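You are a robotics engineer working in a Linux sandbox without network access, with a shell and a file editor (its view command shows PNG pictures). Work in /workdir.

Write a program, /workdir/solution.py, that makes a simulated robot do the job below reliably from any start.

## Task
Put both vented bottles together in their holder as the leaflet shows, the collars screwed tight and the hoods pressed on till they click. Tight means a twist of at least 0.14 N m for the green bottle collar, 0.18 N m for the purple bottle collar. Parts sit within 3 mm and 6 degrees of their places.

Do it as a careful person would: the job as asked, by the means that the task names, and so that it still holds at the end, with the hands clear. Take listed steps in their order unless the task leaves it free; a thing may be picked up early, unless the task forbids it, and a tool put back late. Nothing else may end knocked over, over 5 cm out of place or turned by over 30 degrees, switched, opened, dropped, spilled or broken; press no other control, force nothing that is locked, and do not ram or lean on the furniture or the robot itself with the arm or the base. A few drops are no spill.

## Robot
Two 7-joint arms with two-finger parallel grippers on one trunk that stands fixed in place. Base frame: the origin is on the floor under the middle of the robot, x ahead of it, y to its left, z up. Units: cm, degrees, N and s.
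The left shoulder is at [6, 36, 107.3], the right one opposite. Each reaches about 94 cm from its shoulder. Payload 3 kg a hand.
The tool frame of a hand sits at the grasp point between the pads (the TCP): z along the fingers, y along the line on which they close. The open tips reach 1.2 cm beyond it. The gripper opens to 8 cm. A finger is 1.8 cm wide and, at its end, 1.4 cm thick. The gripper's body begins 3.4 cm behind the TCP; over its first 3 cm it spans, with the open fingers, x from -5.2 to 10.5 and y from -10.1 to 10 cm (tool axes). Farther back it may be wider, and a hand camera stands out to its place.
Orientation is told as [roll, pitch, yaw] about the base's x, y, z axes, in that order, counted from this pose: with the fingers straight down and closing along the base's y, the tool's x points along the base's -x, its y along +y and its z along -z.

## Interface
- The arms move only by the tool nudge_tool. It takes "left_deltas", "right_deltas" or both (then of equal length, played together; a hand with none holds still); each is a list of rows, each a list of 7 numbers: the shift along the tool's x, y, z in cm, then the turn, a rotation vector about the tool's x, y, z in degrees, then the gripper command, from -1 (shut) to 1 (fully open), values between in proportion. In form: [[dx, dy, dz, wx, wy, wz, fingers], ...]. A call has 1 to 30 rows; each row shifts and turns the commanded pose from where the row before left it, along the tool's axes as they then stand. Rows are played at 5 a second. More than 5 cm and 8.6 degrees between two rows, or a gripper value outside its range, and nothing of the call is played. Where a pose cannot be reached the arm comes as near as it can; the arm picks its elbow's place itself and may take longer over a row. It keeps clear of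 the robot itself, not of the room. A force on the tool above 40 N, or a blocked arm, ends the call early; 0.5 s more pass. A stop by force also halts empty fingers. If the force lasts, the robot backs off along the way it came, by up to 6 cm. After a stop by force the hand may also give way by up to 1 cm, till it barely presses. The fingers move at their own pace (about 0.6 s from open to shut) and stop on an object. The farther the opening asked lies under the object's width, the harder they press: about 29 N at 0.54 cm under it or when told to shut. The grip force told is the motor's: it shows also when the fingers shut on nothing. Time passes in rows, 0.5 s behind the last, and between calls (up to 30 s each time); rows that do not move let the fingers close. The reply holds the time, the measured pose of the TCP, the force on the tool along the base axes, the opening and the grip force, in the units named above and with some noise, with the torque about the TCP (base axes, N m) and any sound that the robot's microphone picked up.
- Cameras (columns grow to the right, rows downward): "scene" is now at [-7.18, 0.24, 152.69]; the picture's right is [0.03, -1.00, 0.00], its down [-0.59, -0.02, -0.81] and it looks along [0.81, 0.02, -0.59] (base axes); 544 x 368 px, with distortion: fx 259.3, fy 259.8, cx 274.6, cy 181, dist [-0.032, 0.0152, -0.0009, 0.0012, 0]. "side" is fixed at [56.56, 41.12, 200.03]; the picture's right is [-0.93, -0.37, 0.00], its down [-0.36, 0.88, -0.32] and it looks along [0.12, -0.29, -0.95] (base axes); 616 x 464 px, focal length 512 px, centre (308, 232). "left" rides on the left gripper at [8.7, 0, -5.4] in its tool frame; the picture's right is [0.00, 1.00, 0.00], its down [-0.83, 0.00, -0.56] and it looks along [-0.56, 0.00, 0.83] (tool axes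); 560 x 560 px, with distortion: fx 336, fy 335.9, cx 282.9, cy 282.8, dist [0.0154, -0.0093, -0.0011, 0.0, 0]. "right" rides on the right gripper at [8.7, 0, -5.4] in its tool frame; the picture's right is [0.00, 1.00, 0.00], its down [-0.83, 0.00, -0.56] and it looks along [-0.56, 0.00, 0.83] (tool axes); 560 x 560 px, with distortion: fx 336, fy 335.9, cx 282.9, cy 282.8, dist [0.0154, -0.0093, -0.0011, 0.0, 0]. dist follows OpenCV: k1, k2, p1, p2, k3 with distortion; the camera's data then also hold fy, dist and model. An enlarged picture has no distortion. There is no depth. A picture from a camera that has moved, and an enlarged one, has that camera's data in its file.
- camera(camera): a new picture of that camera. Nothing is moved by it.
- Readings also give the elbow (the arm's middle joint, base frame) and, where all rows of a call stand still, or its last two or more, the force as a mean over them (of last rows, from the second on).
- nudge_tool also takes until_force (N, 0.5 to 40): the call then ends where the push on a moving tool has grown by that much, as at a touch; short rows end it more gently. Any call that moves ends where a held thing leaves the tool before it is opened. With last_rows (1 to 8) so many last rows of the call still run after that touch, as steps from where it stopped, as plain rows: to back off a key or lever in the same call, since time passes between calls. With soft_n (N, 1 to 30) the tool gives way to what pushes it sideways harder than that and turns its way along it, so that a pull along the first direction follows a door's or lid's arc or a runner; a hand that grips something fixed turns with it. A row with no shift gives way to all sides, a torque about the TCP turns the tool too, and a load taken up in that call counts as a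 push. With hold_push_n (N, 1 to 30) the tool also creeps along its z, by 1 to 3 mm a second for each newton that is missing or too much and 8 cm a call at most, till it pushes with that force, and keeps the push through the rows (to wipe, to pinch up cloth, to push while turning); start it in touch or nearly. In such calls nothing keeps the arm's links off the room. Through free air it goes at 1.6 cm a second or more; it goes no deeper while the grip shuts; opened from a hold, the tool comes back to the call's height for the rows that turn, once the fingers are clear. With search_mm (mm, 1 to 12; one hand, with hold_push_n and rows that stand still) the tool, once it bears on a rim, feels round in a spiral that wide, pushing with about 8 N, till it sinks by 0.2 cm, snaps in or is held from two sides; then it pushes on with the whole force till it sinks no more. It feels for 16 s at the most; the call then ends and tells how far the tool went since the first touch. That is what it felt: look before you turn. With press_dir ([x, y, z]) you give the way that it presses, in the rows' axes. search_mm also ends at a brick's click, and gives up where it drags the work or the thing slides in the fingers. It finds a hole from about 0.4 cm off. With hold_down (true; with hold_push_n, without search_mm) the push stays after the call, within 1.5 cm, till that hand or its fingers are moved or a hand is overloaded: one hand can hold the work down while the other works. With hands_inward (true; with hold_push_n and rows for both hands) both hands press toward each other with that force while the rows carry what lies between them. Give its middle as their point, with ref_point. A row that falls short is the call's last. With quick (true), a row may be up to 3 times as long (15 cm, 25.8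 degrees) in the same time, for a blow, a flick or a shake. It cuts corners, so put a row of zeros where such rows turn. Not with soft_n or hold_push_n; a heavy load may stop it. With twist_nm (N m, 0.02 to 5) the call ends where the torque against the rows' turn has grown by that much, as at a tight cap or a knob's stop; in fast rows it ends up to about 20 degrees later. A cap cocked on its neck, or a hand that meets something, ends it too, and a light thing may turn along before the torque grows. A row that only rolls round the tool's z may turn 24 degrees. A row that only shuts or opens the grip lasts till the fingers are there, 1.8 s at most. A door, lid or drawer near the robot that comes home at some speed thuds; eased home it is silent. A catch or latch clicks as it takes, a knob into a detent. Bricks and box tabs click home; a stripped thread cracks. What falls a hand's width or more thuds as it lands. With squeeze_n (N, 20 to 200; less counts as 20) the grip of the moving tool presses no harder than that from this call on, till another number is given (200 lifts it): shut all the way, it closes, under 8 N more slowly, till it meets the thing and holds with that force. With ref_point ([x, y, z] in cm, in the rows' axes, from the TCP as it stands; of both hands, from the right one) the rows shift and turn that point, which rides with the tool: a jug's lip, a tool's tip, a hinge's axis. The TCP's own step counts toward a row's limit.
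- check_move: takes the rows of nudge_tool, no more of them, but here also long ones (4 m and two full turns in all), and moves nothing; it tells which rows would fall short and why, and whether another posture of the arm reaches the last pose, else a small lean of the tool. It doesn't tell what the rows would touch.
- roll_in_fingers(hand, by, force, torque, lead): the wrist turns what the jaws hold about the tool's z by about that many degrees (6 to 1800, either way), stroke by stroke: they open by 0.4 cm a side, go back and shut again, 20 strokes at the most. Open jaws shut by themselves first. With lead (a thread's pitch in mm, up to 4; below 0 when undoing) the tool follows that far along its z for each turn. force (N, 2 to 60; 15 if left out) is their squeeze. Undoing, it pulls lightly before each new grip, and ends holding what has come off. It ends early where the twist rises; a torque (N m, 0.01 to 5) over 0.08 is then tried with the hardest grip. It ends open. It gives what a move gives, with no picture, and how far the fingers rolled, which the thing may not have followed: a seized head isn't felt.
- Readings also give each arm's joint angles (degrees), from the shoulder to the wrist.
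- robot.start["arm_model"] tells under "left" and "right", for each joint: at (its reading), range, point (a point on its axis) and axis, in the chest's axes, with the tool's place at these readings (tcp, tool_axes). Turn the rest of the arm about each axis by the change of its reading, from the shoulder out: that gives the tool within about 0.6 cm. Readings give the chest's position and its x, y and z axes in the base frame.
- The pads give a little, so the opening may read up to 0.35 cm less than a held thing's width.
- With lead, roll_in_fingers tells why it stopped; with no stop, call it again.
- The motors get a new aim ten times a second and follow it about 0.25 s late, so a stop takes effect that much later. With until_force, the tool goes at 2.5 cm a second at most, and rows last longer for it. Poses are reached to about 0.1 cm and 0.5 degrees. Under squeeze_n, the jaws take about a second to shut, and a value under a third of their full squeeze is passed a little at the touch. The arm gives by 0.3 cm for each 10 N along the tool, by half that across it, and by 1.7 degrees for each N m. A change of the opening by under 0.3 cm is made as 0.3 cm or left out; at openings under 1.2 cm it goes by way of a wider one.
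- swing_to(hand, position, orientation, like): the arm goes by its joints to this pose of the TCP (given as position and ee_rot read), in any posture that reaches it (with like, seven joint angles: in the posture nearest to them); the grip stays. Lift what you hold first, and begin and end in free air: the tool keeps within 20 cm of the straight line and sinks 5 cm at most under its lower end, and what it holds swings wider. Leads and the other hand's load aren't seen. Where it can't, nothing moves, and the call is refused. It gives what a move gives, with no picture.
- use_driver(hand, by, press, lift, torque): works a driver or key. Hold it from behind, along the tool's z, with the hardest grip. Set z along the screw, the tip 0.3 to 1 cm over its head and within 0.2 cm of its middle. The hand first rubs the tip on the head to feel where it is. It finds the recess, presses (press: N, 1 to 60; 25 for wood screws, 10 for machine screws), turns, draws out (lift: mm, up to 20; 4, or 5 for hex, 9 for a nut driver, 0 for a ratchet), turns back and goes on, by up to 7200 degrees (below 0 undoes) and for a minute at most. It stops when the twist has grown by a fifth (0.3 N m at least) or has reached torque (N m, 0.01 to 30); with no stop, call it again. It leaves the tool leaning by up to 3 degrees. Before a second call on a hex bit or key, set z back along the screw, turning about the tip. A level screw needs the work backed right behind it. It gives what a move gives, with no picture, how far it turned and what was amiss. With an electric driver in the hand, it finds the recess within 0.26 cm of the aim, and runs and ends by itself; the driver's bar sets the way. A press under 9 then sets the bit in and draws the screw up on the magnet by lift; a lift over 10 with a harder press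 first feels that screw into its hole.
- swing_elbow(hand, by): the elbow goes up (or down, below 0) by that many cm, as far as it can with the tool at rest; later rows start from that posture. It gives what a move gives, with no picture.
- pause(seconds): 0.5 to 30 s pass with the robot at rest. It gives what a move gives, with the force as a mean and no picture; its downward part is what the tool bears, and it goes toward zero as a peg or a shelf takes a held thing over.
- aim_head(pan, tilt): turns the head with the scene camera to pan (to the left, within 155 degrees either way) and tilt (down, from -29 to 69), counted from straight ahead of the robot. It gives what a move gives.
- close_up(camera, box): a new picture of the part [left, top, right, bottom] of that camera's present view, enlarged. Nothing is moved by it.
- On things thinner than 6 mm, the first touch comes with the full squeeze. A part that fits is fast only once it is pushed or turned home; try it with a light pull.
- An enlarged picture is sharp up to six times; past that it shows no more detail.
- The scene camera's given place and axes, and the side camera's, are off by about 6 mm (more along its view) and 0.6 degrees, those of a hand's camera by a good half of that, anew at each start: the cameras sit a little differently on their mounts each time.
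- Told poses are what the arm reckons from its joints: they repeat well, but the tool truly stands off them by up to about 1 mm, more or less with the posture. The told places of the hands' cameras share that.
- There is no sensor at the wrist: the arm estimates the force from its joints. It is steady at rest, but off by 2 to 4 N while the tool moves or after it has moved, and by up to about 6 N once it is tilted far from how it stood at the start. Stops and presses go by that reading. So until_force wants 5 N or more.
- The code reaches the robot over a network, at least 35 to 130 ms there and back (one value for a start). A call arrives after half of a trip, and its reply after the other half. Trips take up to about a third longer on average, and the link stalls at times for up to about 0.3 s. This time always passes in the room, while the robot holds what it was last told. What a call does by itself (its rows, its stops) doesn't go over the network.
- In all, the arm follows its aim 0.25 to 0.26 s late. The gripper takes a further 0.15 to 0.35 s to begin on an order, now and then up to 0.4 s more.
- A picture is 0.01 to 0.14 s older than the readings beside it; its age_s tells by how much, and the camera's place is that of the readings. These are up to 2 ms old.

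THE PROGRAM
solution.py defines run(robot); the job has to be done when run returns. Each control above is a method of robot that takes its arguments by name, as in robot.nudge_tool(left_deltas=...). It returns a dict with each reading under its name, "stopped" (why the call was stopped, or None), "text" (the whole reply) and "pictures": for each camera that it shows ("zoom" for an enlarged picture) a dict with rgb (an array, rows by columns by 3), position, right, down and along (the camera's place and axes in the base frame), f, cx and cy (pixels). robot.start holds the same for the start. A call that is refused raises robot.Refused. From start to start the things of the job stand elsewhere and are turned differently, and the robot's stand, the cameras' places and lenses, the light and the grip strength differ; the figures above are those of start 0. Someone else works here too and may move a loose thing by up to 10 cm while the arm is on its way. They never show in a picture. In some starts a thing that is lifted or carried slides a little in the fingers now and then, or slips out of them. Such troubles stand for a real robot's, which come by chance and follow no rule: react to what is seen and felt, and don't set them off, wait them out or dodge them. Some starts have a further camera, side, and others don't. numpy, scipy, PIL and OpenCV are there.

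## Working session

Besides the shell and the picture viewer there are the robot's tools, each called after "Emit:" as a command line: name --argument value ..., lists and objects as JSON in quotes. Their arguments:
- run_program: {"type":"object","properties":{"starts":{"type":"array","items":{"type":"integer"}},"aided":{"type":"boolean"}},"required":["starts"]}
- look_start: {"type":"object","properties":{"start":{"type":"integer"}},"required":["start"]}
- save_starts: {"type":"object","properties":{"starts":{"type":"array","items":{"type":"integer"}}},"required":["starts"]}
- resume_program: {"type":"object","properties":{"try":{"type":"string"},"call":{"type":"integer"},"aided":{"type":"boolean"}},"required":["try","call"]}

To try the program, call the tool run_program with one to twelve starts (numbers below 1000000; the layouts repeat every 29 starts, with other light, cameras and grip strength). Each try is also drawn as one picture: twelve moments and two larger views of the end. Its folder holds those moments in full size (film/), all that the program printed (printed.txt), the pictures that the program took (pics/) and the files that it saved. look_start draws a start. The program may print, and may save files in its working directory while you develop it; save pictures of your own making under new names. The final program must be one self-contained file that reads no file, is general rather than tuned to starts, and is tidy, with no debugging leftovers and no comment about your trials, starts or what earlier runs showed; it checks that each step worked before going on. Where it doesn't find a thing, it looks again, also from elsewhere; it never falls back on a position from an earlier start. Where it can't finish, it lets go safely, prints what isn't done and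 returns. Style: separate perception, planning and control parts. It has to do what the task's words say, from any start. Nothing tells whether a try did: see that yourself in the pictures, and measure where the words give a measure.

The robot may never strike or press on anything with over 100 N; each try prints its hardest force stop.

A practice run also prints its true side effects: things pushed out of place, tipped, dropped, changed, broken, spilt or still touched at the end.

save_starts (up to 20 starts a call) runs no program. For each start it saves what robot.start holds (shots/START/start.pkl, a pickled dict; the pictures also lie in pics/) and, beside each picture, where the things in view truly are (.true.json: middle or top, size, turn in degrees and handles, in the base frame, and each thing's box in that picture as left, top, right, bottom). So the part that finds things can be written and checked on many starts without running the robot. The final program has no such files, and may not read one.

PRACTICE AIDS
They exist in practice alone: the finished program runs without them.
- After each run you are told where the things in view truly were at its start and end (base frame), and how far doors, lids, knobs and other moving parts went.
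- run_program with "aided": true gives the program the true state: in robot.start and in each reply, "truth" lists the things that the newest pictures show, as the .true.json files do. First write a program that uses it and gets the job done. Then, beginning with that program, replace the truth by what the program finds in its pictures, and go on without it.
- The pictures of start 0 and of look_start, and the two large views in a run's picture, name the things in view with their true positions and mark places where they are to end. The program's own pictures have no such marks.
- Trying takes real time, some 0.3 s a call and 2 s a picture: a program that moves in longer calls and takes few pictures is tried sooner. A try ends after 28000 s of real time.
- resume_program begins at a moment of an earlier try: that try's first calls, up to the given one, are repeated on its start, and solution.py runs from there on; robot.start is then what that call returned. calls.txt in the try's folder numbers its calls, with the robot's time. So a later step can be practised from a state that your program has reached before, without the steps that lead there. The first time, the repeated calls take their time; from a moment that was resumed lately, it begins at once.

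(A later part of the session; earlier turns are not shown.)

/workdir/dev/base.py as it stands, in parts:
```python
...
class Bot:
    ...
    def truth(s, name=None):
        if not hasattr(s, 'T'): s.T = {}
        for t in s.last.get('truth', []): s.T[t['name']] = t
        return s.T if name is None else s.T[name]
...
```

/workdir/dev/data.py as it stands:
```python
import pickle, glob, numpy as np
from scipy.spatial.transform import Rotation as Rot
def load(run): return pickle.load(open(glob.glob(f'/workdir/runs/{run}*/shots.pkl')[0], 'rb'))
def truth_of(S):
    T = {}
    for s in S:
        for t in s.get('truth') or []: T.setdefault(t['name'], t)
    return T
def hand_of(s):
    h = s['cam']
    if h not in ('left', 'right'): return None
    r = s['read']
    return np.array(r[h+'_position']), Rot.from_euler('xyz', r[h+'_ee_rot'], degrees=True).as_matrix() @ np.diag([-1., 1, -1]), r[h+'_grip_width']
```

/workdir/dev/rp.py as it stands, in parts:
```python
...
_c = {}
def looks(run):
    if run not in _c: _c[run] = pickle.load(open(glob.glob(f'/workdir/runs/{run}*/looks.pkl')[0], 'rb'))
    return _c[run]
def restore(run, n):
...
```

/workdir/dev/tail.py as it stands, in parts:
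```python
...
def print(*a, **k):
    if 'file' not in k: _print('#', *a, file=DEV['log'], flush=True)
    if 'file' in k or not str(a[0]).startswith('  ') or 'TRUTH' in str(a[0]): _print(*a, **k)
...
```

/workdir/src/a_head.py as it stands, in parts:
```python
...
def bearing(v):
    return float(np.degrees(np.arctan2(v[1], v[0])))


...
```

```bash
cd /workdir; for s in 0 3 8 11; do echo "=== $s"; cat runs/042_start$s/printed.txt | head -20; grep -n "" runs/042_start$s/trace.txt | sed -n '48,100p' | cut -c1-220; done | head -150
```

```text
=== 0
Trouble: the purple bottle does not go in
Not done: still holding
calls 81 pics 20 real 194 cpu 19
48:17 camera {'camera': 'right'}
49:18 r 9  [63.44, -10.97, 112.88] [  0. -15. -46.] F [-2.1, 1.2, 0.6] Tz 0.02 w 8.0 0.1 
50:19 camera {'camera': 'right'}
51:20 r 7  [68.78, -19.77, 117.08] [ 0. 12. -9.] F [-1.2, 0.7, 0.4] Tz 0.17 w 8.0 0.0 
52:21 camera {'camera': 'right'}
53:     find_standing purple teat 0.83 err [-0.    0.03 -0.01] tilt 0.0/0 q 0.09 0.4s
54:     find_standing purple collar 0.81 err [-0.    0.   -0.05] tilt 0.0/0 q 0.00 0.2s
55:     find_standing purple hood 0.86 err [-0.    0.03 -0.02] tilt 0.0/0 q 0.10 0.3s
56:     find_standing green teat 0.26  q 0.26 0.4s
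57:     find_standing green collar 0.40 err [ 0.12 -0.05 -0.06] tilt 0.0/0 q 0.00 0.1s
58:     find_standing green hood 0.23  q 0.00 0.1s
59:     find_standing purple bottle 0.68 err [-0.03 -0.06 -0.02] tilt 0.0/0 q 0.00 0.3s
60:     find_standing purple vent 0.76 err [-0.08  0.05 -0.12] tilt 0.0/0 q 0.00 0.2s
61:     find_standing green bottle 0.82 err [ 0.17 -0.15 -0.01] tilt 0.0/0 q 0.16 0.2s
62:     find_standing green vent 0.06  q 0.00 0.2s
63:     find_holder True err [ 0.49  0.08 -0.07] tilt 0.0/0 q 0.08 1.8s
64:22 r 6  [78.55, -25.8, 107.87] [ -0. -20.  10.] F [-1.0, 2.4, 0.0] Tz 0.15 w 4.5 0.1 
65:23 camera {'camera': 'right'}
66:     see_again purple bottle True err [ 0.12  0.02 -0.12] tilt 0.2/0 q 0.76 0.0s
67:24 r 3 {'until_force': 10} [78.79, -25.62, 104.43] [ -0. -20.  10.] F [-3.0, 1.0, 0.9] Tz 0.15 w 4.5 0.2 
68:25 r 1 {'until_force': 10} [78.72, -25.62, 104.51] [  0. -20.  10.] F [-2.1, 0.9, 1.0] Tz 0.09 w 4.5 0.1 
69:26 camera {'camera': 'right'}
70:     see_again purple bottle True err [ 0.07 -0.01 -0.12] tilt 0.2/0 q 0.81 0.1s
71:27 r 3 {'until_force': 10} [78.66, -25.68, 101.35] [  0. -20.  10.] F [-2.7, 0.4, -0.2] Tz 0.16 w 4.5 0.1 
72:28 camera {'camera': 'right'}
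73:     see_again purple bottle True err [ 0.1   0.02 -0.13] tilt 0.1/0 q 0.84 0.1s
74:29 r 1 {'squeeze_n': 25} [78.61, -25.63, 101.39] [  0. -20.  10.] F [-3.4, 1.2, -0.4] Tz 0.0 w 3.23 22.3 
75:30 r 2  [78.6, -25.68, 103.37] [  0. -20.  10.] F [-1.7, 1.6, -1.2] Tz -0.1 w 3.23 22.2 
76:31 r 10  [77.11, -2.93, 117.0] [ -0. -20.  25.] F [-2.4, -0.9, -1.4] Tz 0.24 w 3.23 22.6 
77:32 camera {'camera': 'right'}
78:     see_held purple bottle True err [ 0.17  0.12 -0.16] tilt 0.2/0 q 0.79 0.0s
79:     see_holder True err [-0.3  -0.09 -0.08] tilt 0.0/0 q 0.39 0.2s
80:33 r 7  [76.31, -3.18, 105.76] [ -0. -20.  25.] F [-0.9, 1.0, -1.5] Tz 0.28 w 3.23 22.3 
81:34 camera {'camera': 'right'}
82:     see_held purple bottle True err [ 0.15  0.1  -0.23] tilt 0.3/0 q 0.82 0.0s
83:     see_holder True err [-0.31 -0.13 -0.08] tilt 0.0/0 q 0.33 0.2s
84:35 r 1  [76.31, -3.3, 105.72] [ -0. -20.  25.] F [-0.2, 1.9, -1.5] Tz 0.14 w 3.23 21.9 
85:36 r 1 {'until_force': 8} [76.35, -3.3, 105.13] [ -0. -20.  25.] F [-0.8, 1.8, -1.0] Tz 0.21 w 3.23 22.5 
86:37 r 12 {'until_force': 6} [76.39, -3.25, 104.31] [ -0. -20.  25.] F [-0.8, 0.4, 0.0] Tz 0.03 w 3.27 23.0 STOP stopped in row 6 (right hand): the force on the tool changed by as much as was asked; the 
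87:38 r 10 {'until_force': 9} [76.3, -3.25, 104.25] [ -0. -20.  25.] F [-1.8, 0.7, 1.3] Tz 0.06 w 3.27 23.2 STOP stopped in row 4 (right hand): the force on the tool changed by as much as was asked; the 
88:#    short 2.41 [-1.8  0.7  1.3]
89:39 r 1  [76.39, -3.27, 105.49] [ -0. -21.  25.] F [-1.8, 1.6, -2.4] Tz 0.08 w 3.27 23.7 
90:40 r 1  [76.36, -3.31, 105.83] [ -0. -20.  25.] F [-2.5, 2.3, -1.5] Tz 0.21 w 3.27 23.8 
91:41 r 1  [76.32, -3.28, 105.8] [  0. -21.  25.] F [-2.3, 2.1, -1.2] Tz 0.21 w 3.27 24.4 
92:42 camera {'camera': 'right'}
93:     see_held purple bottle True err [ 0.13  0.14 -0.15] tilt 4.0/4 q 0.83 0.0s
94:     see_holder True err [-0.3  -0.11 -0.08] tilt 0.0/0 q 0.34 0.2s
95:43 r 1  [76.26, -3.3, 105.68] [ -0. -24.  26.] F [-2.0, 1.1, -2.0] Tz 0.3 w 3.28 23.6 
96:44 r 1  [76.23, -3.24, 105.88] [ -1. -25.  25.] F [-2.4, 0.6, -1.5] Tz 0.19 w 3.27 23.8 
97:45 r 1  [76.35, -3.4, 105.77] [ -0. -25.  25.] F [-1.5, 0.6, -0.8] Tz 0.12 w 3.28 23.7 
98:46 r 1  [76.24, -3.24, 105.85] [ -0. -25.  25.] F [-1.7, 0.7, -1.3] Tz 0.04 w 3.28 23.6 
99:47 r 1 {'until_force': 8} [76.22, -3.22, 104.92] [ -0. -25.  25.] F [-1.6, 0.8, -0.3] Tz 0.23 w 3.27 23.6 
100:48 r 12 {'until_force': 6} [76.34, -3.26, 104.2] [ -0. -25.  25.] F [-2.8, -1.0, 5.7] Tz 0.19 w 3.28 23.8 STOP stopped in row 7 (right hand): the force on the tool changed by as much as was asked; the 
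=== 3
Trouble: the purple bottle does not go in
Not done: still holding
calls 77 pics 20 real 185 cpu 19
48:17 r 7  [58.24, -24.45, 109.31] [  0. -28.  14.] F [1.3, -0.4, 2.5] Tz -0.17 w 8.0 0.0 
49:18 camera {'camera': 'right'}
50:19 r 9  [65.24, -10.34, 112.67] [ -1. -15. -45.] F [-0.2, 0.2, 0.6] Tz 0.01 w 8.0 0.1 
51:20 camera {'camera': 'right'}
52:21 r 7  [70.71, -19.22, 117.11] [  0.  12. -10.] F [-0.5, 0.0, 1.0] Tz -0.05 w 8.0 0.0 
53:22 camera {'camera': 'right'}
54:     find_standing purple teat 0.85 err [-0.06 -0.07  0.04] tilt 0.0/0 q 0.28 0.4s
55:     find_standing purple collar 0.82 err [ 0.04 -0.14 -0.04] tilt 0.0/0 q 0.00 0.3s
56:     find_standing purple hood 0.85 err [-0.11 -0.1   0.  ] tilt 0.0/0 q 0.00 0.3s
57:     find_standing green teat 0.21  q 0.21 0.5s
58:     find_standing green collar 0.22  q 0.22 0.1s
59:     find_standing green hood 0.20  q 0.00 0.2s
60:     find_standing purple bottle 0.70 err [-0.07 -0.15  0.03] tilt 0.0/0 q 0.00 0.3s
61:     find_standing purple vent 0.78 err [-0.17 -0.12 -0.04] tilt 0.0/0 q 0.00 0.2s
62:     find_standing green bottle 0.54 err [ 0.36 -0.28  0.02] tilt 0.0/0 q 0.00 0.2s
63:     find_standing green vent 0.06  q 0.00 0.3s
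64:     find_holder True err [ 0.47  0.03 -0.02] tilt 0.0/0 q 0.06 1.7s
65:23 r 6  [79.98, -25.18, 107.84] [ -0. -20.  10.] F [-0.5, -1.1, 0.8] Tz 0.08 w 4.5 0.1 
66:24 camera {'camera': 'right'}
67:     see_again purple bottle True err [-0.04  0.04  0.03] tilt 0.1/0 q 0.79 0.0s
68:25 r 3 {'until_force': 10} [80.07, -24.98, 104.61] [  0. -20.  10.] F [-2.2, -0.3, 0.8] Tz 0.15 w 4.5 0.1 
69:26 camera {'camera': 'right'}
70:     see_again purple bottle True err [-0.02  0.02  0.05] tilt 0.1/0 q 0.81 0.1s
71:27 r 3 {'until_force': 10} [80.13, -24.99, 101.5] [ -0. -20.  10.] F [-1.0, 0.1, 1.7] Tz 0.08 w 4.5 0.0 
72:28 camera {'camera': 'right'}
73:     see_again purple bottle True err [-0.01  0.03  0.05] tilt 0.2/0 q 0.85 0.1s
74:29 r 1 {'squeeze_n': 25} [80.13, -25.0, 101.51] [ -0. -20.  10.] F [-0.9, 0.1, 1.7] Tz 0.07 w 3.21 22.9 
75:30 r 2  [80.14, -24.97, 103.51] [ -0. -20.  10.] F [0.2, -0.3, 0.6] Tz -0.14 w 3.21 22.9 
76:31 r 10  [80.19, -3.73, 117.17] [ -0. -21.  25.] F [-1.2, 0.2, 1.9] Tz 0.05 w 3.21 23.3 
77:32 camera {'camera': 'right'}
78:     see_held purple bottle True err [-0.05  0.04 -0.  ] tilt 0.3/0 q 0.81 0.0s
79:     see_holder True err [-0.43  0.11 -0.02] tilt 0.0/0 q 0.48 0.2s
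80:33 r 7  [79.46, -3.5, 105.75] [ -0. -20.  25.] F [-1.5, -0.4, -0.4] Tz -0.23 w 3.21 22.9 
81:34 r 1  [79.37, -3.62, 105.72] [ -0. -20.  25.] F [-0.8, -0.1, 0.4] Tz -0.24 w 3.21 22.9 
82:35 camera {'camera': 'right'}
83:     see_held purple bottle True err [ 0.01  0.07 -0.05] tilt 0.4/0 q 0.84 0.0s
84:     see_holder True err [-0.28  0.1  -0.01] tilt 0.0/0 q 0.45 0.2s
85:36 r 1  [79.68, -3.61, 105.7] [ -0. -20.  25.] F [-0.1, 0.2, 0.4] Tz -0.21 w 3.21 22.5 
86:37 r 1 {'until_force': 8} [79.55, -3.43, 105.23] [  0. -21.  25.] F [-0.9, 0.3, 0.3] Tz -0.18 w 3.21 23.0 
87:38 r 12 {'until_force': 6} [79.71, -3.52, 104.45] [  0. -21.  25.] F [-0.2, 0.5, 1.9] Tz -0.1 w 3.21 22.9 STOP stopped in row 5 (right hand): the force on the tool changed by as much as was asked; the 
88:39 r 10 {'until_force': 9} [79.66, -3.54, 104.48] [ -0. -21.  25.] F [-0.5, 0.1, 2.4] Tz -0.11 w 3.21 23.2 STOP stopped in row 4 (right hand): the force on the tool changed by as much as was asked; the 
89:#    short 2.60 [-0.5  0.1  2.4]
90:40 r 1  [79.56, -3.57, 105.66] [  0. -20.  25.] F [-0.7, -0.1, 0.4] Tz -0.07 w 3.21 22.8 
91:41 r 1  [79.71, -3.56, 105.87] [ -0. -20.  25.] F [-1.2, 1.4, 0.5] Tz -0.16 w 3.21 22.6 
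92:42 r 1  [79.64, -3.47, 105.81] [ -0. -20.  25.] F [0.3, 0.0, 2.2] Tz -0.08 w 3.21 23.0 
93:43 camera {'camera': 'right'}
94:     see_held purple bottle True err [ 0.05  0.12 -0.06] tilt 0.3/1 q 0.84 0.0s
95:     see_holder True err [-0.3   0.09 -0.  ] tilt 0.0/0 q 0.46 0.2s
96:44 r 1  [79.56, -3.49, 105.8] [ -0. -20.  25.] F [0.0, 0.4, 1.4] Tz -0.11 w 3.21 22.9 
97:45 r 1 {'until_force': 8} [79.58, -3.61, 105.23] [  0. -20.  25.] F [-0.9, 0.3, 0.8] Tz -0.05 w 3.21 22.8 
98:46 r 12 {'until_force': 6} [79.64, -3.61, 104.54] [  0. -20.  25.] F [-0.6, 0.9, 1.4] Tz -0.19 w 3.21 23.1 STOP stopped in row 5 (right hand): the force on the tool changed by as much as was asked; the 
99:47 r 10 {'until_force': 9} [79.7, -3.59, 104.5] [  0. -20.  25.] F [0.9, 0.2, 1.5] Tz -0.17 w 3.21 22.8 STOP stopped in row 4 (right hand): the force on the tool changed by as much as was asked; the 
100:#    short 2.60 [0.9 0.2 1.5]
=== 8
Trouble: the purple bottle does not go in
Not done: still holding
calls 71 pics 20 real 183 cpu 19
48:17 camera {'camera': 'right'}
49:18 r 9  [63.11, -5.36, 112.76] [ -0. -15. -45.] F [-2.2, -1.8, -0.2] Tz 0.16 w 8.01 0.1 
50:19 camera {'camera': 'right'}
51:20 r 7  [68.52, -14.32, 117.04] [  0.  12. -10.] F [0.1, -3.0, -0.9] Tz -0.1 w 8.01 0.0 
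52:21 camera {'camera': 'right'}
53:     find_standing purple teat 0.85 err [0.01 0.08 0.  ] tilt 0.0/0 q 0.12 0.4s
54:     find_standing purple collar 0.84 err [ 0.04  0.02 -0.07] tilt 0.0/0 q 0.00 0.3s
55:     find_standing purple hood 0.72 err [-0.07  0.06 -0.03] tilt 0.0/0 q 0.17 0.3s
56:     find_standing green teat 0.28  q 0.16 0.4s
57:     find_standing green collar 0.62 err [ 0.28  0.11 -0.06] tilt 0.0/0 q 0.04 0.2s
58:     find_standing green hood 0.20  q 0.00 0.2s
59:     find_standing purple bottle 0.71 err [-0.01  0.   -0.01] tilt 0.0/0 q 0.00 0.3s
60:     find_standing purple vent 0.78 err [-0.11 -0.01 -0.11] tilt 0.0/0 q 0.00 0.2s
61:     find_standing green bottle 0.83 err [ 0.35  0.23 -0.01] tilt 0.0/0 q 0.11 0.2s
62:     find_standing green vent 0.05  q 0.00 0.3s
63:     find_holder True err [ 0.48  0.11 -0.05] tilt 0.0/0 q 0.14 1.9s
64:22 r 6  [77.38, -21.18, 107.8] [ -0. -20.  10.] F [-0.8, -0.8, 1.7] Tz 0.18 w 4.51 0.0 
65:23 camera {'camera': 'right'}
66:     see_again purple bottle True err [0.   0.16 0.01] tilt 0.2/0 q 0.81 0.1s
67:24 r 3 {'until_force': 10} [77.41, -21.01, 104.67] [ -0. -20.  10.] F [-1.5, -0.1, 0.8] Tz 0.13 w 4.51 0.0 
68:25 camera {'camera': 'right'}
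69:     see_again purple bottle True err [0.03 0.13 0.01] tilt 0.2/0 q 0.83 0.1s
70:26 r 3 {'until_force': 10} [77.39, -21.15, 101.41] [  0. -20.  10.] F [-2.0, 0.0, 0.4] Tz 0.22 w 4.51 0.1 
71:27 camera {'camera': 'right'}
72:     see_again purple bottle True err [ 0.05  0.1  -0.  ] tilt 0.2/0 q 0.84 0.1s
73:28 r 1 {'squeeze_n': 25} [77.39, -21.17, 101.4] [  0. -20.  10.] F [-1.5, 0.1, 0.5] Tz 0.2 w 3.22 24.2 
74:29 r 2  [77.37, -21.14, 103.36] [  0. -20.  10.] F [-1.2, -0.9, 0.4] Tz 0.06 w 3.18 24.1 
75:30 r 10  [70.6, -0.83, 117.15] [ -0. -20.  30.] F [-0.6, -1.1, 1.4] Tz 0.21 w 3.18 23.8 
76:31 camera {'camera': 'right'}
77:     see_held purple bottle True err [ 0.05  0.15 -0.06] tilt 0.4/0 q 0.82 0.0s
78:     see_holder True err [-0.36  0.29 -0.05] tilt 0.0/0 q 0.42 0.2s
79:32 r 7  [69.65, -0.67, 105.63] [ -0. -20.  30.] F [-0.4, -0.4, 0.5] Tz 0.24 w 3.18 24.2 
```

```bash
cd /workdir; cat runs/043_start5/exp.txt | cut -c1-170 | head -120; cat dev/x13.py
```

```text
neutral F[ 0. -1.  0.] | 141 0.07 | 137 -0.13 | 133 -0.07 | 129 -0.13 | 125 -0.03 | 121 0.00 | 117 -0.06 | 113 0.01 | 109 -0.05 | 105 0.03 | F[-1. -0.  3.] | 101 0.01 | 9
undo: 68 -0.12 | 104 -0.18 | 108 -0.08 | 140 -0.21
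side x F[ 3. -3.  1.] | 134 -0.07 | 131 -0.07 | 128 -0.15 | 126 -0.14 | 122 -0.07 | 118 -0.07 | 114 -0.03 | 110 -0.07 | 106 -0.01 | 102 -0.03 | F[-0. -1.  2.] | 102 0.32
undo: 102 -0.68 | 103 -0.60 | 103 -0.34 | 104 -0.55 | 104 -0.27 | 104 -0.55 | 105 -0.31 | 105 -0.57
side y F[-2.  2.  1.] | 105 0.12 | 105 0.20 | 105 0.30
undo: 105 -0.41 | 106 -0.62 | 106 -0.44 | 107 -0.61 | 107 -0.36 | 107 -0.51 | 108 -0.40 | 108 -0.50
push F[-2. -0.  1.] | 105 0.05 | 101 0.03 | 97 0.04 | 96 0.03 | 95 0.22
undo: 95 -0.65 | 95 -0.20 | 95 -0.56 | 96 -0.30 | 96 -0.67 | 97 -0.30 | 97 -0.66 | 97 -0.42
pull F[-0.  0.  4.] | 97 0.32
undo: 97 -0.63 | 98 -0.34 | 98 -0.42 | 99 -0.27 | 99 -0.53 | 99 -0.39 | 99 -0.60 | 100 -0.37
neutral F[-0.  0.  2.] | 100 0.31
undo: 100 -0.42 | 100 -0.42 | 101 -0.39 | 101 -0.38 | 101 -0.47 | 101 -0.53 | 102 -0.40 | 101 -0.52

def _run(robot):
    r = robot.pause(seconds=0.5)
    grey = dict(rgb=np.full((40, 40, 3), 100) + np.arange(40)[:, None, None])
    robot.start = dict(r, pictures=dict(left=grey, right=grey), arm_model=dict(left=dict(point=[[6, 36, 0]]), right=dict(point=[[6, -36, 0]])))
    job = Job(robot); L, R = job.arms; R.fingers = L.fingers = -1
    robot.camera(camera='right')
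    pad = R.pose.world(PAD); out = open('exp.txt', 'w')
    def rel():
        T = DEV['truth']; return (T['purple bottle collar']['yaw'] - T['short vented bottle']['yaw']) % 360
    def tw(): return (R.reading('ft_torque')[2] - L.reading('ft_torque')[2]) / 2
    def turn(a, n=1, **k):
        down = -UP @ R.pose.axes
        s = R.play([[0, 0, 0, *(down*a/n)]]*n + [np.zeros(6)]*2, ref_point=PAD.tolist(), **k); return '%d %.2f' % (rel(), tw()) + (' STOP' if s else '')
    def regrip(yaw, load=(0, 0, 0), sq=22):
        R.open_to(5.5); R.go(tool_at(pad, attitude(yaw, 5)), within=0.15); R.open_to(0, squeeze_n=sq)
        if any(load): R.play([[*(np.array(load) @ R.pose.axes), 0, 0, 0]] + [np.zeros(6)]*2)
        return 'F%s' % np.round(L.reading('wrist_force'))
    def undo(to):
        o = []
        for _ in range(4):
            if rel() >= to - 3: break
            regrip(10, sq=60); a = min(40, to - rel()); o.append(turn(-4, 2)); o.append(turn(-(a-4), 7))
        _print('undo:', ' | '.join(o), file=out, flush=True)
    def on(name, step, n, load=(0, 0, 0)):
        o = []
        for _ in range(4):
            o.append(regrip(50, load))
            for i in range(40 // step):
                o.append(turn(step, n))
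                if tw() > 0.2: break
            if tw() > 0.2: break
        _print(name, ' | '.join(o), file=out, flush=True); _print(name, o[-2:])
    _print(rel()); regrip(50); turn(rel() - 145, 8)
    for name, load in (('neutral', (0, 0, 0)), ('side x', (0.25, 0, 0)), ('side y', (0, 0.25, 0)), ('push', (0, 0, -0.25)), ('pull', (0, 0, 0.25)), ('neutral', (0, 0, 0))):
        on(name, 4, 1, load); undo(140)
```

```bash
cd /workdir; diff dev/src_022/b_model.py src/b_model.py; diff dev/src_022/c_see.py src/c_see.py; grep -h "_holder" runs/022_start0/trace.txt | head -8; for s in 0 1 2 3 4 6 7 8 9 10 11 13; do echo == $s; grep -h "_holder" runs/042_start$s/trace.txt | head -7; done
```

```text
55a56,58
>         self.levels = np.linspace(0, self.height, 60)
>         line = np.linspace(self.profile[:-1], self.profile[1:], 20).reshape(-1, 2)
>         self.girths = [line[line[:, 1] > level - 0.7, 0].max() for level in self.levels]
88c91
<         bearing, distance = np.arctan2(to_eye[1], to_eye[0]), np.hypot(*to_eye[:2])
---
>         facing, distance = np.arctan2(to_eye[1], to_eye[0]), np.hypot(*to_eye[:2])
94c97
<             a = bearing + np.linspace(0, 2 * np.pi, max(10, int(2 * np.pi * r / spacing)), endpoint=False)
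---
>             a = facing + np.linspace(0, 2 * np.pi, max(10, int(2 * np.pi * r / spacing)), endpoint=False)
97c100
<             sight = np.stack([distance * np.cos(a - bearing) - r, np.full_like(a, to_eye[2] - z)], -1)
---
>             sight = np.stack([distance * np.cos(a - facing) - r, np.full_like(a, to_eye[2] - z)], -1)
107c110
<                 for a in bearing + np.arccos(cosine) * np.array([1, -1]):
---
>                 for a in facing + np.arccos(cosine) * np.array([1, -1]):
231c234
<         self.placed = False
---
>         self.placed = self.fast = False
249c252,256
<         self.screwed = False
---
>         self.tried = []
> 
>     def turning_point(self):
>         """Where the pads hold the collar to turn it, with the palm just clear of the teat."""
>         return self.bottle.body.at(self.bottle.shape.height + 0.85)
264c271
< SQUASH = {"bottle": 0.97, "vent": 0.975, "collar": 1.0, "hood": 0.98}
---
> SQUASH = {"bottle": 0.97, "vent": 0.975, "collar": 1.0, "hood": 1.0}
136c136
<         turn = target.axes @ source.axes.T
---
>         turn = Rotation.from_matrix(target.axes @ source.axes.T).as_matrix()
348a349,352
> def first_of(option):
>     return option[0]
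> 
> 
541a546,555
> 
>     def see_collar(self, collar, view):
>         """Refits a collar on its bottle and moves the whole stack sideways with it; tells whether it is there."""
>         body, quality = refit(collar.body, view, grid(0.8, 0.8, 0.4, step=0.1), SET_ON, self.bodies(collar.body))
>         if quality > FAINT:
>             shift = (body.middle - collar.body.middle) * [1, 1, 0]
>             for part in collar.kit.parts:
>                 if part.placed:
>                     part.body = Body(part.shape, part.body.place + shift, part.body.axes)
>         return quality > FAINT
     find_holder True err [-0.5  -0.1   0.04] tilt 0.0/0 q 0.00 1.8s
     find_holder True err [ 0.15 -0.11  0.04] tilt 0.0/0 q 0.13 1.7s
     see_holder True err [0.06 0.07 0.02] tilt 0.0/0 q 0.68 0.1s
     see_holder True err [0.03 0.05 0.01] tilt 0.0/0 q 0.59 0.2s
     see_holder True err [ 0.05  0.03 -0.01] tilt 0.0/0 q 0.58 0.2s
     see_holder True err [ 0.05  0.03 -0.01] tilt 0.0/0 q 0.56 0.1s
     see_holder True err [0.05 0.05 0.01] tilt 0.0/0 q 0.56 0.1s
     see_holder True err [0.04 0.06 0.03] tilt 0.0/0 q 0.60 0.1s
== 0
     find_holder True err [-0.52 -0.1   0.05] tilt 0.0/0 q 0.00 1.9s
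     find_holder True err [ 0.49  0.08 -0.07] tilt 0.0/0 q 0.08 1.8s
     see_holder True err [-0.3  -0.09 -0.08] tilt 0.0/0 q 0.39 0.2s
     see_holder True err [-0.31 -0.13 -0.08] tilt 0.0/0 q 0.33 0.2s
     see_holder True err [-0.3  -0.11 -0.08] tilt 0.0/0 q 0.34 0.2s
     see_holder True err [-0.31 -0.11 -0.08] tilt 0.0/0 q 0.32 0.2s
     see_holder True err [-0.29 -0.11 -0.09] tilt 0.0/0 q 0.35 0.2s
== 1
     find_holder True err [-0.11  0.1   0.1 ] tilt 0.0/0 q 0.00 1.7s
     find_holder True err [-0.01 -0.17 -0.03] tilt 0.0/0 q 0.10 2.2s
     see_holder True err [-0.03 -0.   -0.01] tilt 0.0/0 q 0.74 0.1s
     see_holder True err [-0.05 -0.13 -0.02] tilt 0.0/0 q 0.67 0.1s
     see_holder True err [-0.07 -0.12 -0.  ] tilt 0.0/0 q 0.65 0.1s
     see_holder True err [ 0.03 -0.09  0.01] tilt 0.0/0 q 0.59 0.1s
     see_holder True err [ 0.04 -0.04  0.02] tilt 0.0/0 q 0.47 0.2s
== 2
     find_holder True err [-0.1  -0.09  0.04] tilt 0.0/0 q 0.00 2.0s
     find_holder True err [ 0.22 -0.19  0.03] tilt 0.0/0 q 0.10 2.0s
     see_holder True err [ 0.16 -0.05  0.03] tilt 0.0/0 q 0.69 0.1s
     see_holder True err [ 0.14 -0.15  0.03] tilt 0.0/0 q 0.66 0.1s
     see_holder True err [ 0.12 -0.11  0.04] tilt 0.0/0 q 0.69 0.1s
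     see_holder True err [-0.15 -0.05  0.04] tilt 0.0/0 q 0.66 0.1s
     see_holder True err [-0.13 -0.07  0.06] tilt 0.0/0 q 0.65 0.1s
== 3
     find_holder True err [-0.07  0.19  0.03] tilt 0.0/0 q 0.09 2.4s
     find_holder True err [ 0.47  0.03 -0.02] tilt 0.0/0 q 0.06 1.7s
     see_holder True err [-0.43  0.11 -0.02] tilt 0.0/0 q 0.48 0.2s
     see_holder True err [-0.28  0.1  -0.01] tilt 0.0/0 q 0.45 0.2s
     see_holder True err [-0.3   0.09 -0.  ] tilt 0.0/0 q 0.46 0.2s
     see_holder True err [-0.31  0.05  0.  ] tilt 0.0/0 q 0.46 0.2s
     see_holder True err [-0.22  0.08  0.01] tilt 0.0/0 q 0.44 0.2s
== 4
     find_holder True err [ 0.01 -0.   -0.19] tilt 0.0/0 q 0.00 2.2s
     find_holder True err [ 0.01 -0.1   0.  ] tilt 0.0/0 q 0.09 2.2s
     see_holder True err [-0.   -0.02  0.02] tilt 0.0/0 q 0.68 0.1s
     see_holder True err [-0.04 -0.08  0.06] tilt 0.0/0 q 0.63 0.1s
     see_holder True err [-0.04 -0.11  0.04] tilt 0.0/0 q 0.69 0.1s
     see_holder True err [-0.08 -0.18  0.03] tilt 0.0/0 q 0.71 0.1s
     see_holder True err [-0.08 -0.07  0.01] tilt 0.0/0 q 0.67 0.1s
== 6
     find_holder True err [-0.02 -0.01  0.1 ] tilt 0.0/0 q 0.00 1.8s
     find_holder True err [-0.02 -0.09  0.03] tilt 0.0/0 q 0.09 1.9s
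     see_holder True err [ 0.07 -0.02  0.03] tilt 0.0/0 q 0.75 0.1s
     see_holder True err [ 0.04 -0.07 -0.  ] tilt 0.0/0 q 0.67 0.1s
     see_holder True err [ 0.04 -0.06 -0.03] tilt 0.0/0 q 0.68 0.1s
     see_holder True err [ 0.02 -0.07 -0.02] tilt 0.0/0 q 0.63 0.0s
     see_holder True err [ 0.   -0.03  0.  ] tilt 0.0/0 q 0.65 0.1s
== 7
     find_holder True err [-0.01  0.08  0.04] tilt 0.0/0 q 0.00 2.3s
     find_holder True err [-0.   -0.15  0.09] tilt 0.0/0 q 0.13 1.9s
     see_holder True err [ 0.04 -0.03  0.09] tilt 0.0/0 q 0.69 0.1s
     see_holder True err [ 0.04 -0.09  0.07] tilt 0.0/0 q 0.62 0.1s
     see_holder True err [ 0.01 -0.09  0.07] tilt 0.0/0 q 0.65 0.1s
     see_holder True err [-0.03 -0.06  0.07] tilt 0.0/0 q 0.54 0.1s
     see_holder True err [-0.02  0.03  0.07] tilt 0.0/0 q 0.63 0.1s
== 8
     find_holder True err [-0.22  0.05  0.  ] tilt 0.0/0 q 0.00 2.0s
     find_holder True err [ 0.48  0.11 -0.05] tilt 0.0/0 q 0.14 1.9s
     see_holder True err [-0.36  0.29 -0.05] tilt 0.0/0 q 0.42 0.2s
     see_holder True err [-0.38  0.21 -0.03] tilt 0.0/0 q 0.37 0.2s
     see_holder True err [-0.38  0.2  -0.01] tilt 0.0/0 q 0.40 0.2s
     see_holder True err [-0.35  0.16  0.01] tilt 0.0/0 q 0.45 0.2s
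     see_holder True err [-0.29  0.12  0.03] tilt 0.0/0 q 0.48 0.2s
== 9
     find_holder True err [0.09 0.12 0.02] tilt 0.0/0 q 0.06 2.0s
     find_holder True err [ 0.   -0.11  0.05] tilt 0.0/0 q 0.12 2.1s
     see_holder True err [0.06 0.05 0.05] tilt 0.0/0 q 0.71 0.1s
     see_holder True err [-0.05 -0.05  0.04] tilt 0.0/0 q 0.69 0.1s
     see_holder True err [-0.03 -0.06  0.02] tilt 0.0/0 q 0.68 0.1s
     see_holder True err [ 0.01 -0.    0.02] tilt 0.0/0 q 0.64 0.1s
     see_holder True err [0.03 0.02 0.04] tilt 0.0/0 q 0.62 0.1s
== 10
     find_holder True err [0.05 0.04 0.02] tilt 0.0/0 q 0.00 1.6s
     find_holder True err [0.08 0.   0.09] tilt 0.0/0 q 0.16 2.0s
     see_holder True err [0.05 0.04 0.11] tilt 0.0/0 q 0.67 0.1s
     see_holder True err [ 0.03 -0.03  0.15] tilt 0.0/0 q 0.67 0.1s
     see_holder True err [ 0.01 -0.06  0.19] tilt 0.0/0 q 0.68 0.1s
     see_holder True err [-0.1  -0.08  0.18] tilt 0.0/0 q 0.64 0.1s
     see_holder True err [-0.14 -0.04  0.17] tilt 0.0/0 q 0.64 0.1s
== 11
     find_holder True err [-0.23  0.05  0.04] tilt 0.0/0 q 0.00 1.9s
     find_holder True err [ 0.33  0.05 -0.05] tilt 0.0/0 q 0.10 2.0s
     see_holder True err [-0.42  0.28 -0.05] tilt 0.0/0 q 0.42 0.2s
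     see_holder True err [-0.49  0.2  -0.04] tilt 0.0/0 q 0.44 0.2s
     see_holder True err [-0.45  0.17 -0.02] tilt 0.0/0 q 0.43 0.2s
     see_holder True err [-0.47  0.15 -0.01] tilt 0.0/0 q 0.45 0.2s
     see_holder True err [-0.46  0.15 -0.  ] tilt 0.0/0 q 0.49 0.2s
== 13
     find_holder True err [0.   0.1  0.04] tilt 0.0/0 q 0.00 1.8s
     find_holder True err [0.1  0.   0.09] tilt 0.0/0 q 0.10 1.8s
     see_holder True err [-0.06  0.09  0.1 ] tilt 0.0/0 q 0.68 0.1s
     see_holder True err [-0.07  0.    0.13] tilt 0.0/0 q 0.68 0.1s
     see_holder True err [-0.07 -0.04  0.17] tilt 0.0/0 q 0.66 0.1s
     see_holder True err [-0.11  0.03  0.16] tilt 0.0/0 q 0.66 0.1s
     see_holder True err [-0.1   0.03  0.14] tilt 0.0/0 q 0.62 0.1s
```

```bash
cd /workdir; cat dev/lib.py; python dev/rp.py 042_start0 700 32 34
```

```text
import sys, glob, os
sys.path.insert(0, '/workdir/dev')
from data import *
for f in sorted(glob.glob('/workdir/src/[a-d]_*.py')): exec(compile(open(f).read(), f, 'exec'))
np.set_printoptions(precision=2, suppress=True, linewidth=170)
def draw(view, outlines, k=2, box=None):
    im = cv2.resize(view.rgb, None, fx=k, fy=k, interpolation=cv2.INTER_CUBIC)
    for o in outlines:
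        for p, b, w in zip(o.pixels(), o.border, o.weights):
            cv2.circle(im, tuple(np.round(((p+0.5)*k-0.5)*8).astype(int)), 8, (255, 0, 0) if b else (255, 255, 0), -1, cv2.LINE_AA, 3)
    cs, _ = cv2.findContours(cv2.resize(view.blind, None, fx=k, fy=k, interpolation=0), cv2.RETR_LIST, cv2.CHAIN_APPROX_SIMPLE)
    cv2.drawContours(im, cs, -1, (0, 255, 255), 1)
    if box is not None: im = im[int(box[1]*k):int(box[3]*k), int(box[0]*k):int(box[2]*k)]
    return im[::-1, ::-1].copy() if view.hand is not None else im
def save(ims, n, size=None, name='s'):
    from sheet import sheet
    cv2.imwrite(f'/workdir/dev/out/{name}.png', sheet(ims, n, size)[:, :, ::-1])
NAMES = {'left': dict(bottle='tall vented bottle', vent='wide vent tube', teat='wide latex teat', collar='green bottle collar', hood='green teat hood', rack='tall bottle rack'),
         'right': dict(bottle='short vented bottle', vent='narrow vent tube', teat='narrow latex teat', collar='purple bottle collar', hood='purple teat hood', rack='short bottle rack')}
def true_body(shape, t):
    return Body(shape, [*t['centre'][:2], t['foot_top_z'][0]], yawed(t['yaw']))
```

View /workdir/dev/out/s.png

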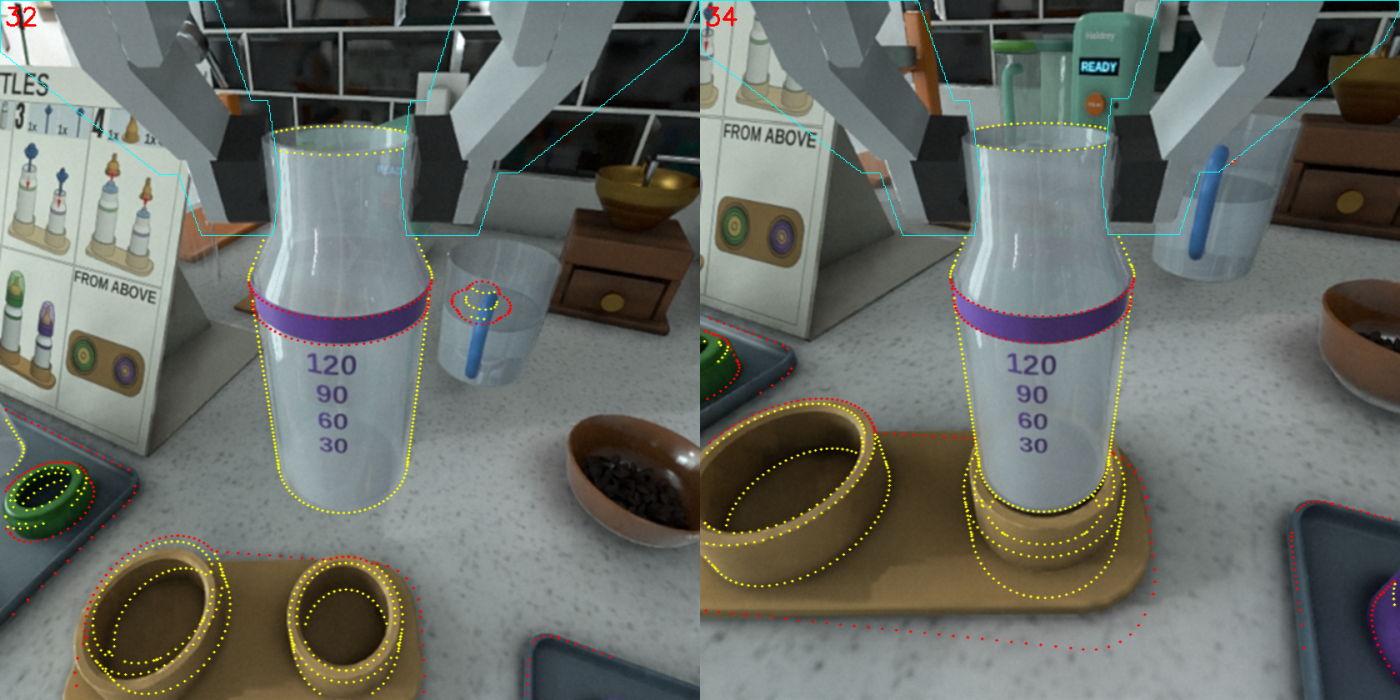

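```bash
cd /workdir; cat > dev/t17.py <<'EOF'
exec(open('/workdir/dev/rp.py').read())
for s in (0,3,8,11,2):
    run = f'042_start{s}/'
    _c[run] = pickle.load(open(f'/workdir/runs/{run}looks.pkl','rb'))
    ns = sorted(_c[run])
    for n in ns[5:16:2]:
        w, v, P = restore(run, n)
        t = v.truth['twin bottle holder']
        print(s, n, 'holder', w.holder.place, bearing(w.holder.axes[:,0]), t['centre'], t['yaw'], t['size'])
    print({k: p.body.place for k, p in P.items() if 'vent' in k}, v.truth['wide vent tube']['centre'], v.truth['narrow vent tube']['centre'])
EOF
python dev/t17.py; sed -n 1,46p runs/042_start0/trace.txt | cut -c1-160
```

```text
0 13 holder [74.48  1.7  91.03] -70.9322383392125 [75.0, 1.8, 92.8] -65.0 [19.0, 8.4, 3.6]
0 17 holder [74.48  1.7  91.03] -70.9322383392125 [75.0, 1.8, 92.8] -65.0 [19.0, 8.4, 3.6]
0 21 holder [74.48  1.7  91.03] -70.9322383392125 [75.0, 1.8, 92.8] -65.0 [19.0, 8.4, 3.6]
0 26 holder [75.49  1.88 90.91] -69.61977404829653 [75.0, 1.8, 92.8] -65.0 [19.0, 8.4, 3.6]
0 32 holder [75.49  1.88 90.91] -69.61977404829653 [75.0, 1.8, 92.8] -65.0 [19.0, 8.4, 3.6]
0 42 holder [74.69  1.67 90.9 ] -69.76253638288038 [75.0, 1.8, 92.8] -65.0 [19.0, 8.4, 3.6]
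{'purple vent': array([ 79.82, -33.55,  92.18]), 'green vent': array([98.67, -4.64, 92.37])} [76.6, 36.5, 98.1] [79.9, -33.6, 96.6]
3 14 holder [78.73  1.69 91.01] -73.67020415333542 [78.8, 1.5, 92.8] -74.0 [19.0, 8.4, 3.6]
3 18 holder [78.73  1.69 91.01] -73.67020415333542 [78.8, 1.5, 92.8] -74.0 [19.0, 8.4, 3.6]
3 22 holder [78.73  1.69 91.01] -73.67020415333542 [78.8, 1.5, 92.8] -74.0 [19.0, 8.4, 3.6]
3 26 holder [79.27  1.53 90.96] -78.5390098107052 [78.8, 1.5, 92.8] -74.0 [19.0, 8.4, 3.6]
3 32 holder [79.27  1.53 90.96] -78.5390098107052 [78.8, 1.5, 92.8] -74.0 [19.0, 8.4, 3.6]
3 43 holder [78.52  1.6  90.97] -76.82547715002096 [78.8, 1.5, 92.8] -74.0 [19.0, 8.4, 3.6]
{'purple vent': array([ 80.83, -33.12,  92.26]), 'green vent': array([75.65, 36.15, 92.28])} [75.8, 36.0, 98.1] [81.0, -33.0, 96.6]
8 13 holder [69.88  4.45 90.98] -88.33065527414195 [70.1, 4.4, 92.8] -84.0 [19.0, 8.4, 3.6]
8 17 holder [69.88  4.45 90.98] -88.33065527414195 [70.1, 4.4, 92.8] -84.0 [19.0, 8.4, 3.6]
8 21 holder [69.88  4.45 90.98] -88.33065527414195 [70.1, 4.4, 92.8] -84.0 [19.0, 8.4, 3.6]
8 25 holder [70.58  4.51 90.93] -88.59352508091561 [70.1, 4.4, 92.8] -84.0 [19.0, 8.4, 3.6]
8 31 holder [70.58  4.51 90.93] -88.59352508091561 [70.1, 4.4, 92.8] -84.0 [19.0, 8.4, 3.6]
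8 41 holder [69.72  4.61 90.95] -88.72421527495997 [70.1, 4.4, 92.8] -84.0 [19.0, 8.4, 3.6]
{'purple vent': array([ 77.79, -29.21,  92.19]), 'green vent': array([76.88, 37.09, 92.27])} [77.0, 37.0, 98.1] [77.9, -29.2, 96.6]
11 13 holder [71.77  3.45 91.02] -98.3807210444375 [72.0, 3.4, 92.8] -95.0 [19.0, 8.4, 3.6]
11 17 holder [71.77  3.45 91.02] -98.3807210444375 [72.0, 3.4, 92.8] -95.0 [19.0, 8.4, 3.6]
11 21 holder [71.77  3.45 91.02] -98.3807210444375 [72.0, 3.4, 92.8] -95.0 [19.0, 8.4, 3.6]
11 25 holder [72.33  3.45 90.93] -99.09926867537291 [72.0, 3.4, 92.8] -95.0 [19.0, 8.4, 3.6]
11 32 holder [72.33  3.45 90.93] -99.09926867537291 [72.0, 3.4, 92.8] -95.0 [19.0, 8.4, 3.6]
11 43 holder [71.51  3.6  90.94] -99.22031708425031 [72.0, 3.4, 92.8] -95.0 [19.0, 8.4, 3.6]
{'purple vent': array([ 79.9 , -30.07,  92.22]), 'green vent': array([75.46, 36.97, 92.29])} [75.6, 37.0, 98.1] [80.0, -30.1, 96.6]
2 13 holder [73.2   3.01 91.02] -97.75152002497909 [73.3, 3.1, 92.8] -98.0 [19.0, 8.4, 3.6]
2 17 holder [73.2   3.01 91.02] -97.75152002497909 [73.3, 3.1, 92.8] -98.0 [19.0, 8.4, 3.6]
2 21 holder [73.2   3.01 91.02] -97.75152002497909 [73.3, 3.1, 92.8] -98.0 [19.0, 8.4, 3.6]
2 25 holder [73.52  2.91 91.01] -98.08736007639044 [73.3, 3.1, 92.8] -98.0 [19.0, 8.4, 3.6]
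2 31 holder [73.52  2.91 91.01] -98.08736007639044 [73.3, 3.1, 92.8] -98.0 [19.0, 8.4, 3.6]
2 41 holder [73.44  2.95 91.01] -98.08793150124714 [73.3, 3.1, 92.8] -98.0 [19.0, 8.4, 3.6]
{'purple vent': array([ 80.07, -31.28,  92.34]), 'green vent': array([75.62, 36.22, 92.32])} [75.7, 36.3, 98.1] [80.1, -31.2, 96.6]
1 l 4  [62.7, 23.97, 118.84] [-0.  0. -0.] F [0.3, 0.2, 1.9] Tz -0.07 w 8.0 0.1 
2 camera {'camera': 'left'}
     find_standing purple teat 0.30  q 0.22 0.1s
     find_standing purple collar 0.00  q 0.00 0.0s
     find_standing purple hood 0.09  q 0.07 0.1s
     find_standing green teat 0.85 err [-0.3   0.32  0.05] tilt 0.0/0 q 0.20 0.1s
     find_standing green collar 0.84 err [-0.39  0.31 -0.01] tilt 0.0/0 q 0.11 0.2s
     find_standing green hood 0.78 err [-0.29  0.25  0.03] tilt 0.0/0 q 0.10 0.1s
     find_standing purple bottle 0.12  q 0.12 0.0s
     find_standing purple vent 0.18  q 0.18 0.0s
     find_standing green bottle 0.17  q 0.17 0.1s
     find_standing green vent 0.58 err [-0.31  0.07 -0.01] tilt 0.0/0 q 0.58 0.0s
3 l 8  [64.46, 31.89, 114.85] [  0.  -5. -55.] F [0.2, 1.0, -0.2] Tz 0.11 w 8.0 0.0 
4 camera {'camera': 'left'}
5 l 7  [53.85, 27.83, 109.24] [ -0. -28. -15.] F [1.0, 1.9, -0.6] Tz 0.01 w 8.0 0.0 
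6 camera {'camera': 'left'}
7 l 9  [60.83, 13.56, 112.79] [  0. -15.  45.] F [0.1, 0.3, 2.1] Tz -0.05 w 8.0 0.1 
8 camera {'camera': 'left'}
9 l 7  [66.21, 22.72, 117.07] [ 0. 12. 10.] F [-0.3, 1.1, 1.0] Tz 0.02 w 8.0 0.1 
10 camera {'camera': 'left'}
     find_standing purple teat 0.40 err [-2.14 39.05  0.12] tilt 0.0/0 q 0.16 0.4s
     find_standing purple collar 0.71 err [-0.02  0.14  0.05] tilt 0.0/0 q 0.00 0.2s
     find_standing purple hood 0.14  q 0.11 0.3s
     find_standing green teat 0.83 err [-0.04  0.03  0.12] tilt 0.0/0 q 0.15 0.5s
     find_standing green collar 0.81 err [-0.06  0.04  0.06] tilt 0.0/0 q 0.00 0.4s
     find_standing green hood 0.82 err [-0.05  0.01  0.11] tilt 0.0/0 q 0.00 0.4s
     find_standing purple bottle 0.72 err [-0.07  0.28  0.12] tilt 0.0/0 q 0.00 0.3s
     find_standing purple vent 0.26  q 0.00 0.2s
     find_standing green bottle 0.70 err [-0.02  0.01  0.1 ] tilt 0.0/0 q 0.00 0.4s
     find_standing green vent 0.60 err [-0.06 -0.03  0.04] tilt 0.0/0 q 0.00 0.3s
     find_holder True err [-0.52 -0.1   0.05] tilt 0.0/0 q 0.00 1.9s
11 l 7  [47.97, 37.88, 118.12] [ -0. -15.  -0.] F [0.6, 2.0, -0.2] Tz 0.06 w 8.0 0.1 
12 r 5  [62.67, -24.02, 118.95] [0. 0. 0.] F [-0.4, 0.8, -0.7] Tz 0.23 w 8.0 0.0 
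13 camera {'camera': 'right'}
     find_standing purple teat 0.85 err [-0.07  0.07  0.12] tilt 0.0/0 q 0.00 0.1s
     find_standing purple collar 0.83 err [-0.03  0.04  0.07] tilt 0.0/0 q 0.08 0.1s
     find_standing purple hood 0.92 err [-0.06  0.05  0.1 ] tilt 0.0/0 q 0.08 0.1s
     find_standing green teat 0.30  q 0.21 0.1s
     find_standing green collar 0.00  q 0.21 0.0s
     find_standing green hood 0.00  q 0.21 0.0s
     find_standing purple bottle 0.62 err [-0.06 -0.05  0.12] tilt 0.0/0 q 0.62 0.1s
     find_standing purple vent 0.80 err [-0.12  0.08  0.07] tilt 0.0/0 q 0.31 0.0s
     find_standing green bottle 0.00  q 0.31 0.0s
     find_standing green vent 0.41 err [ 22.07 -41.14   0.07] tilt 0.0/0 q 0.41 0.1s
14 r 8  [66.94, -29.12, 115.07] [-0. -5. 55.] F [-1.9, 0.4, -0.4] Tz 0.14 w 8.0 0.1 
15 camera {'camera': 'right'}
```

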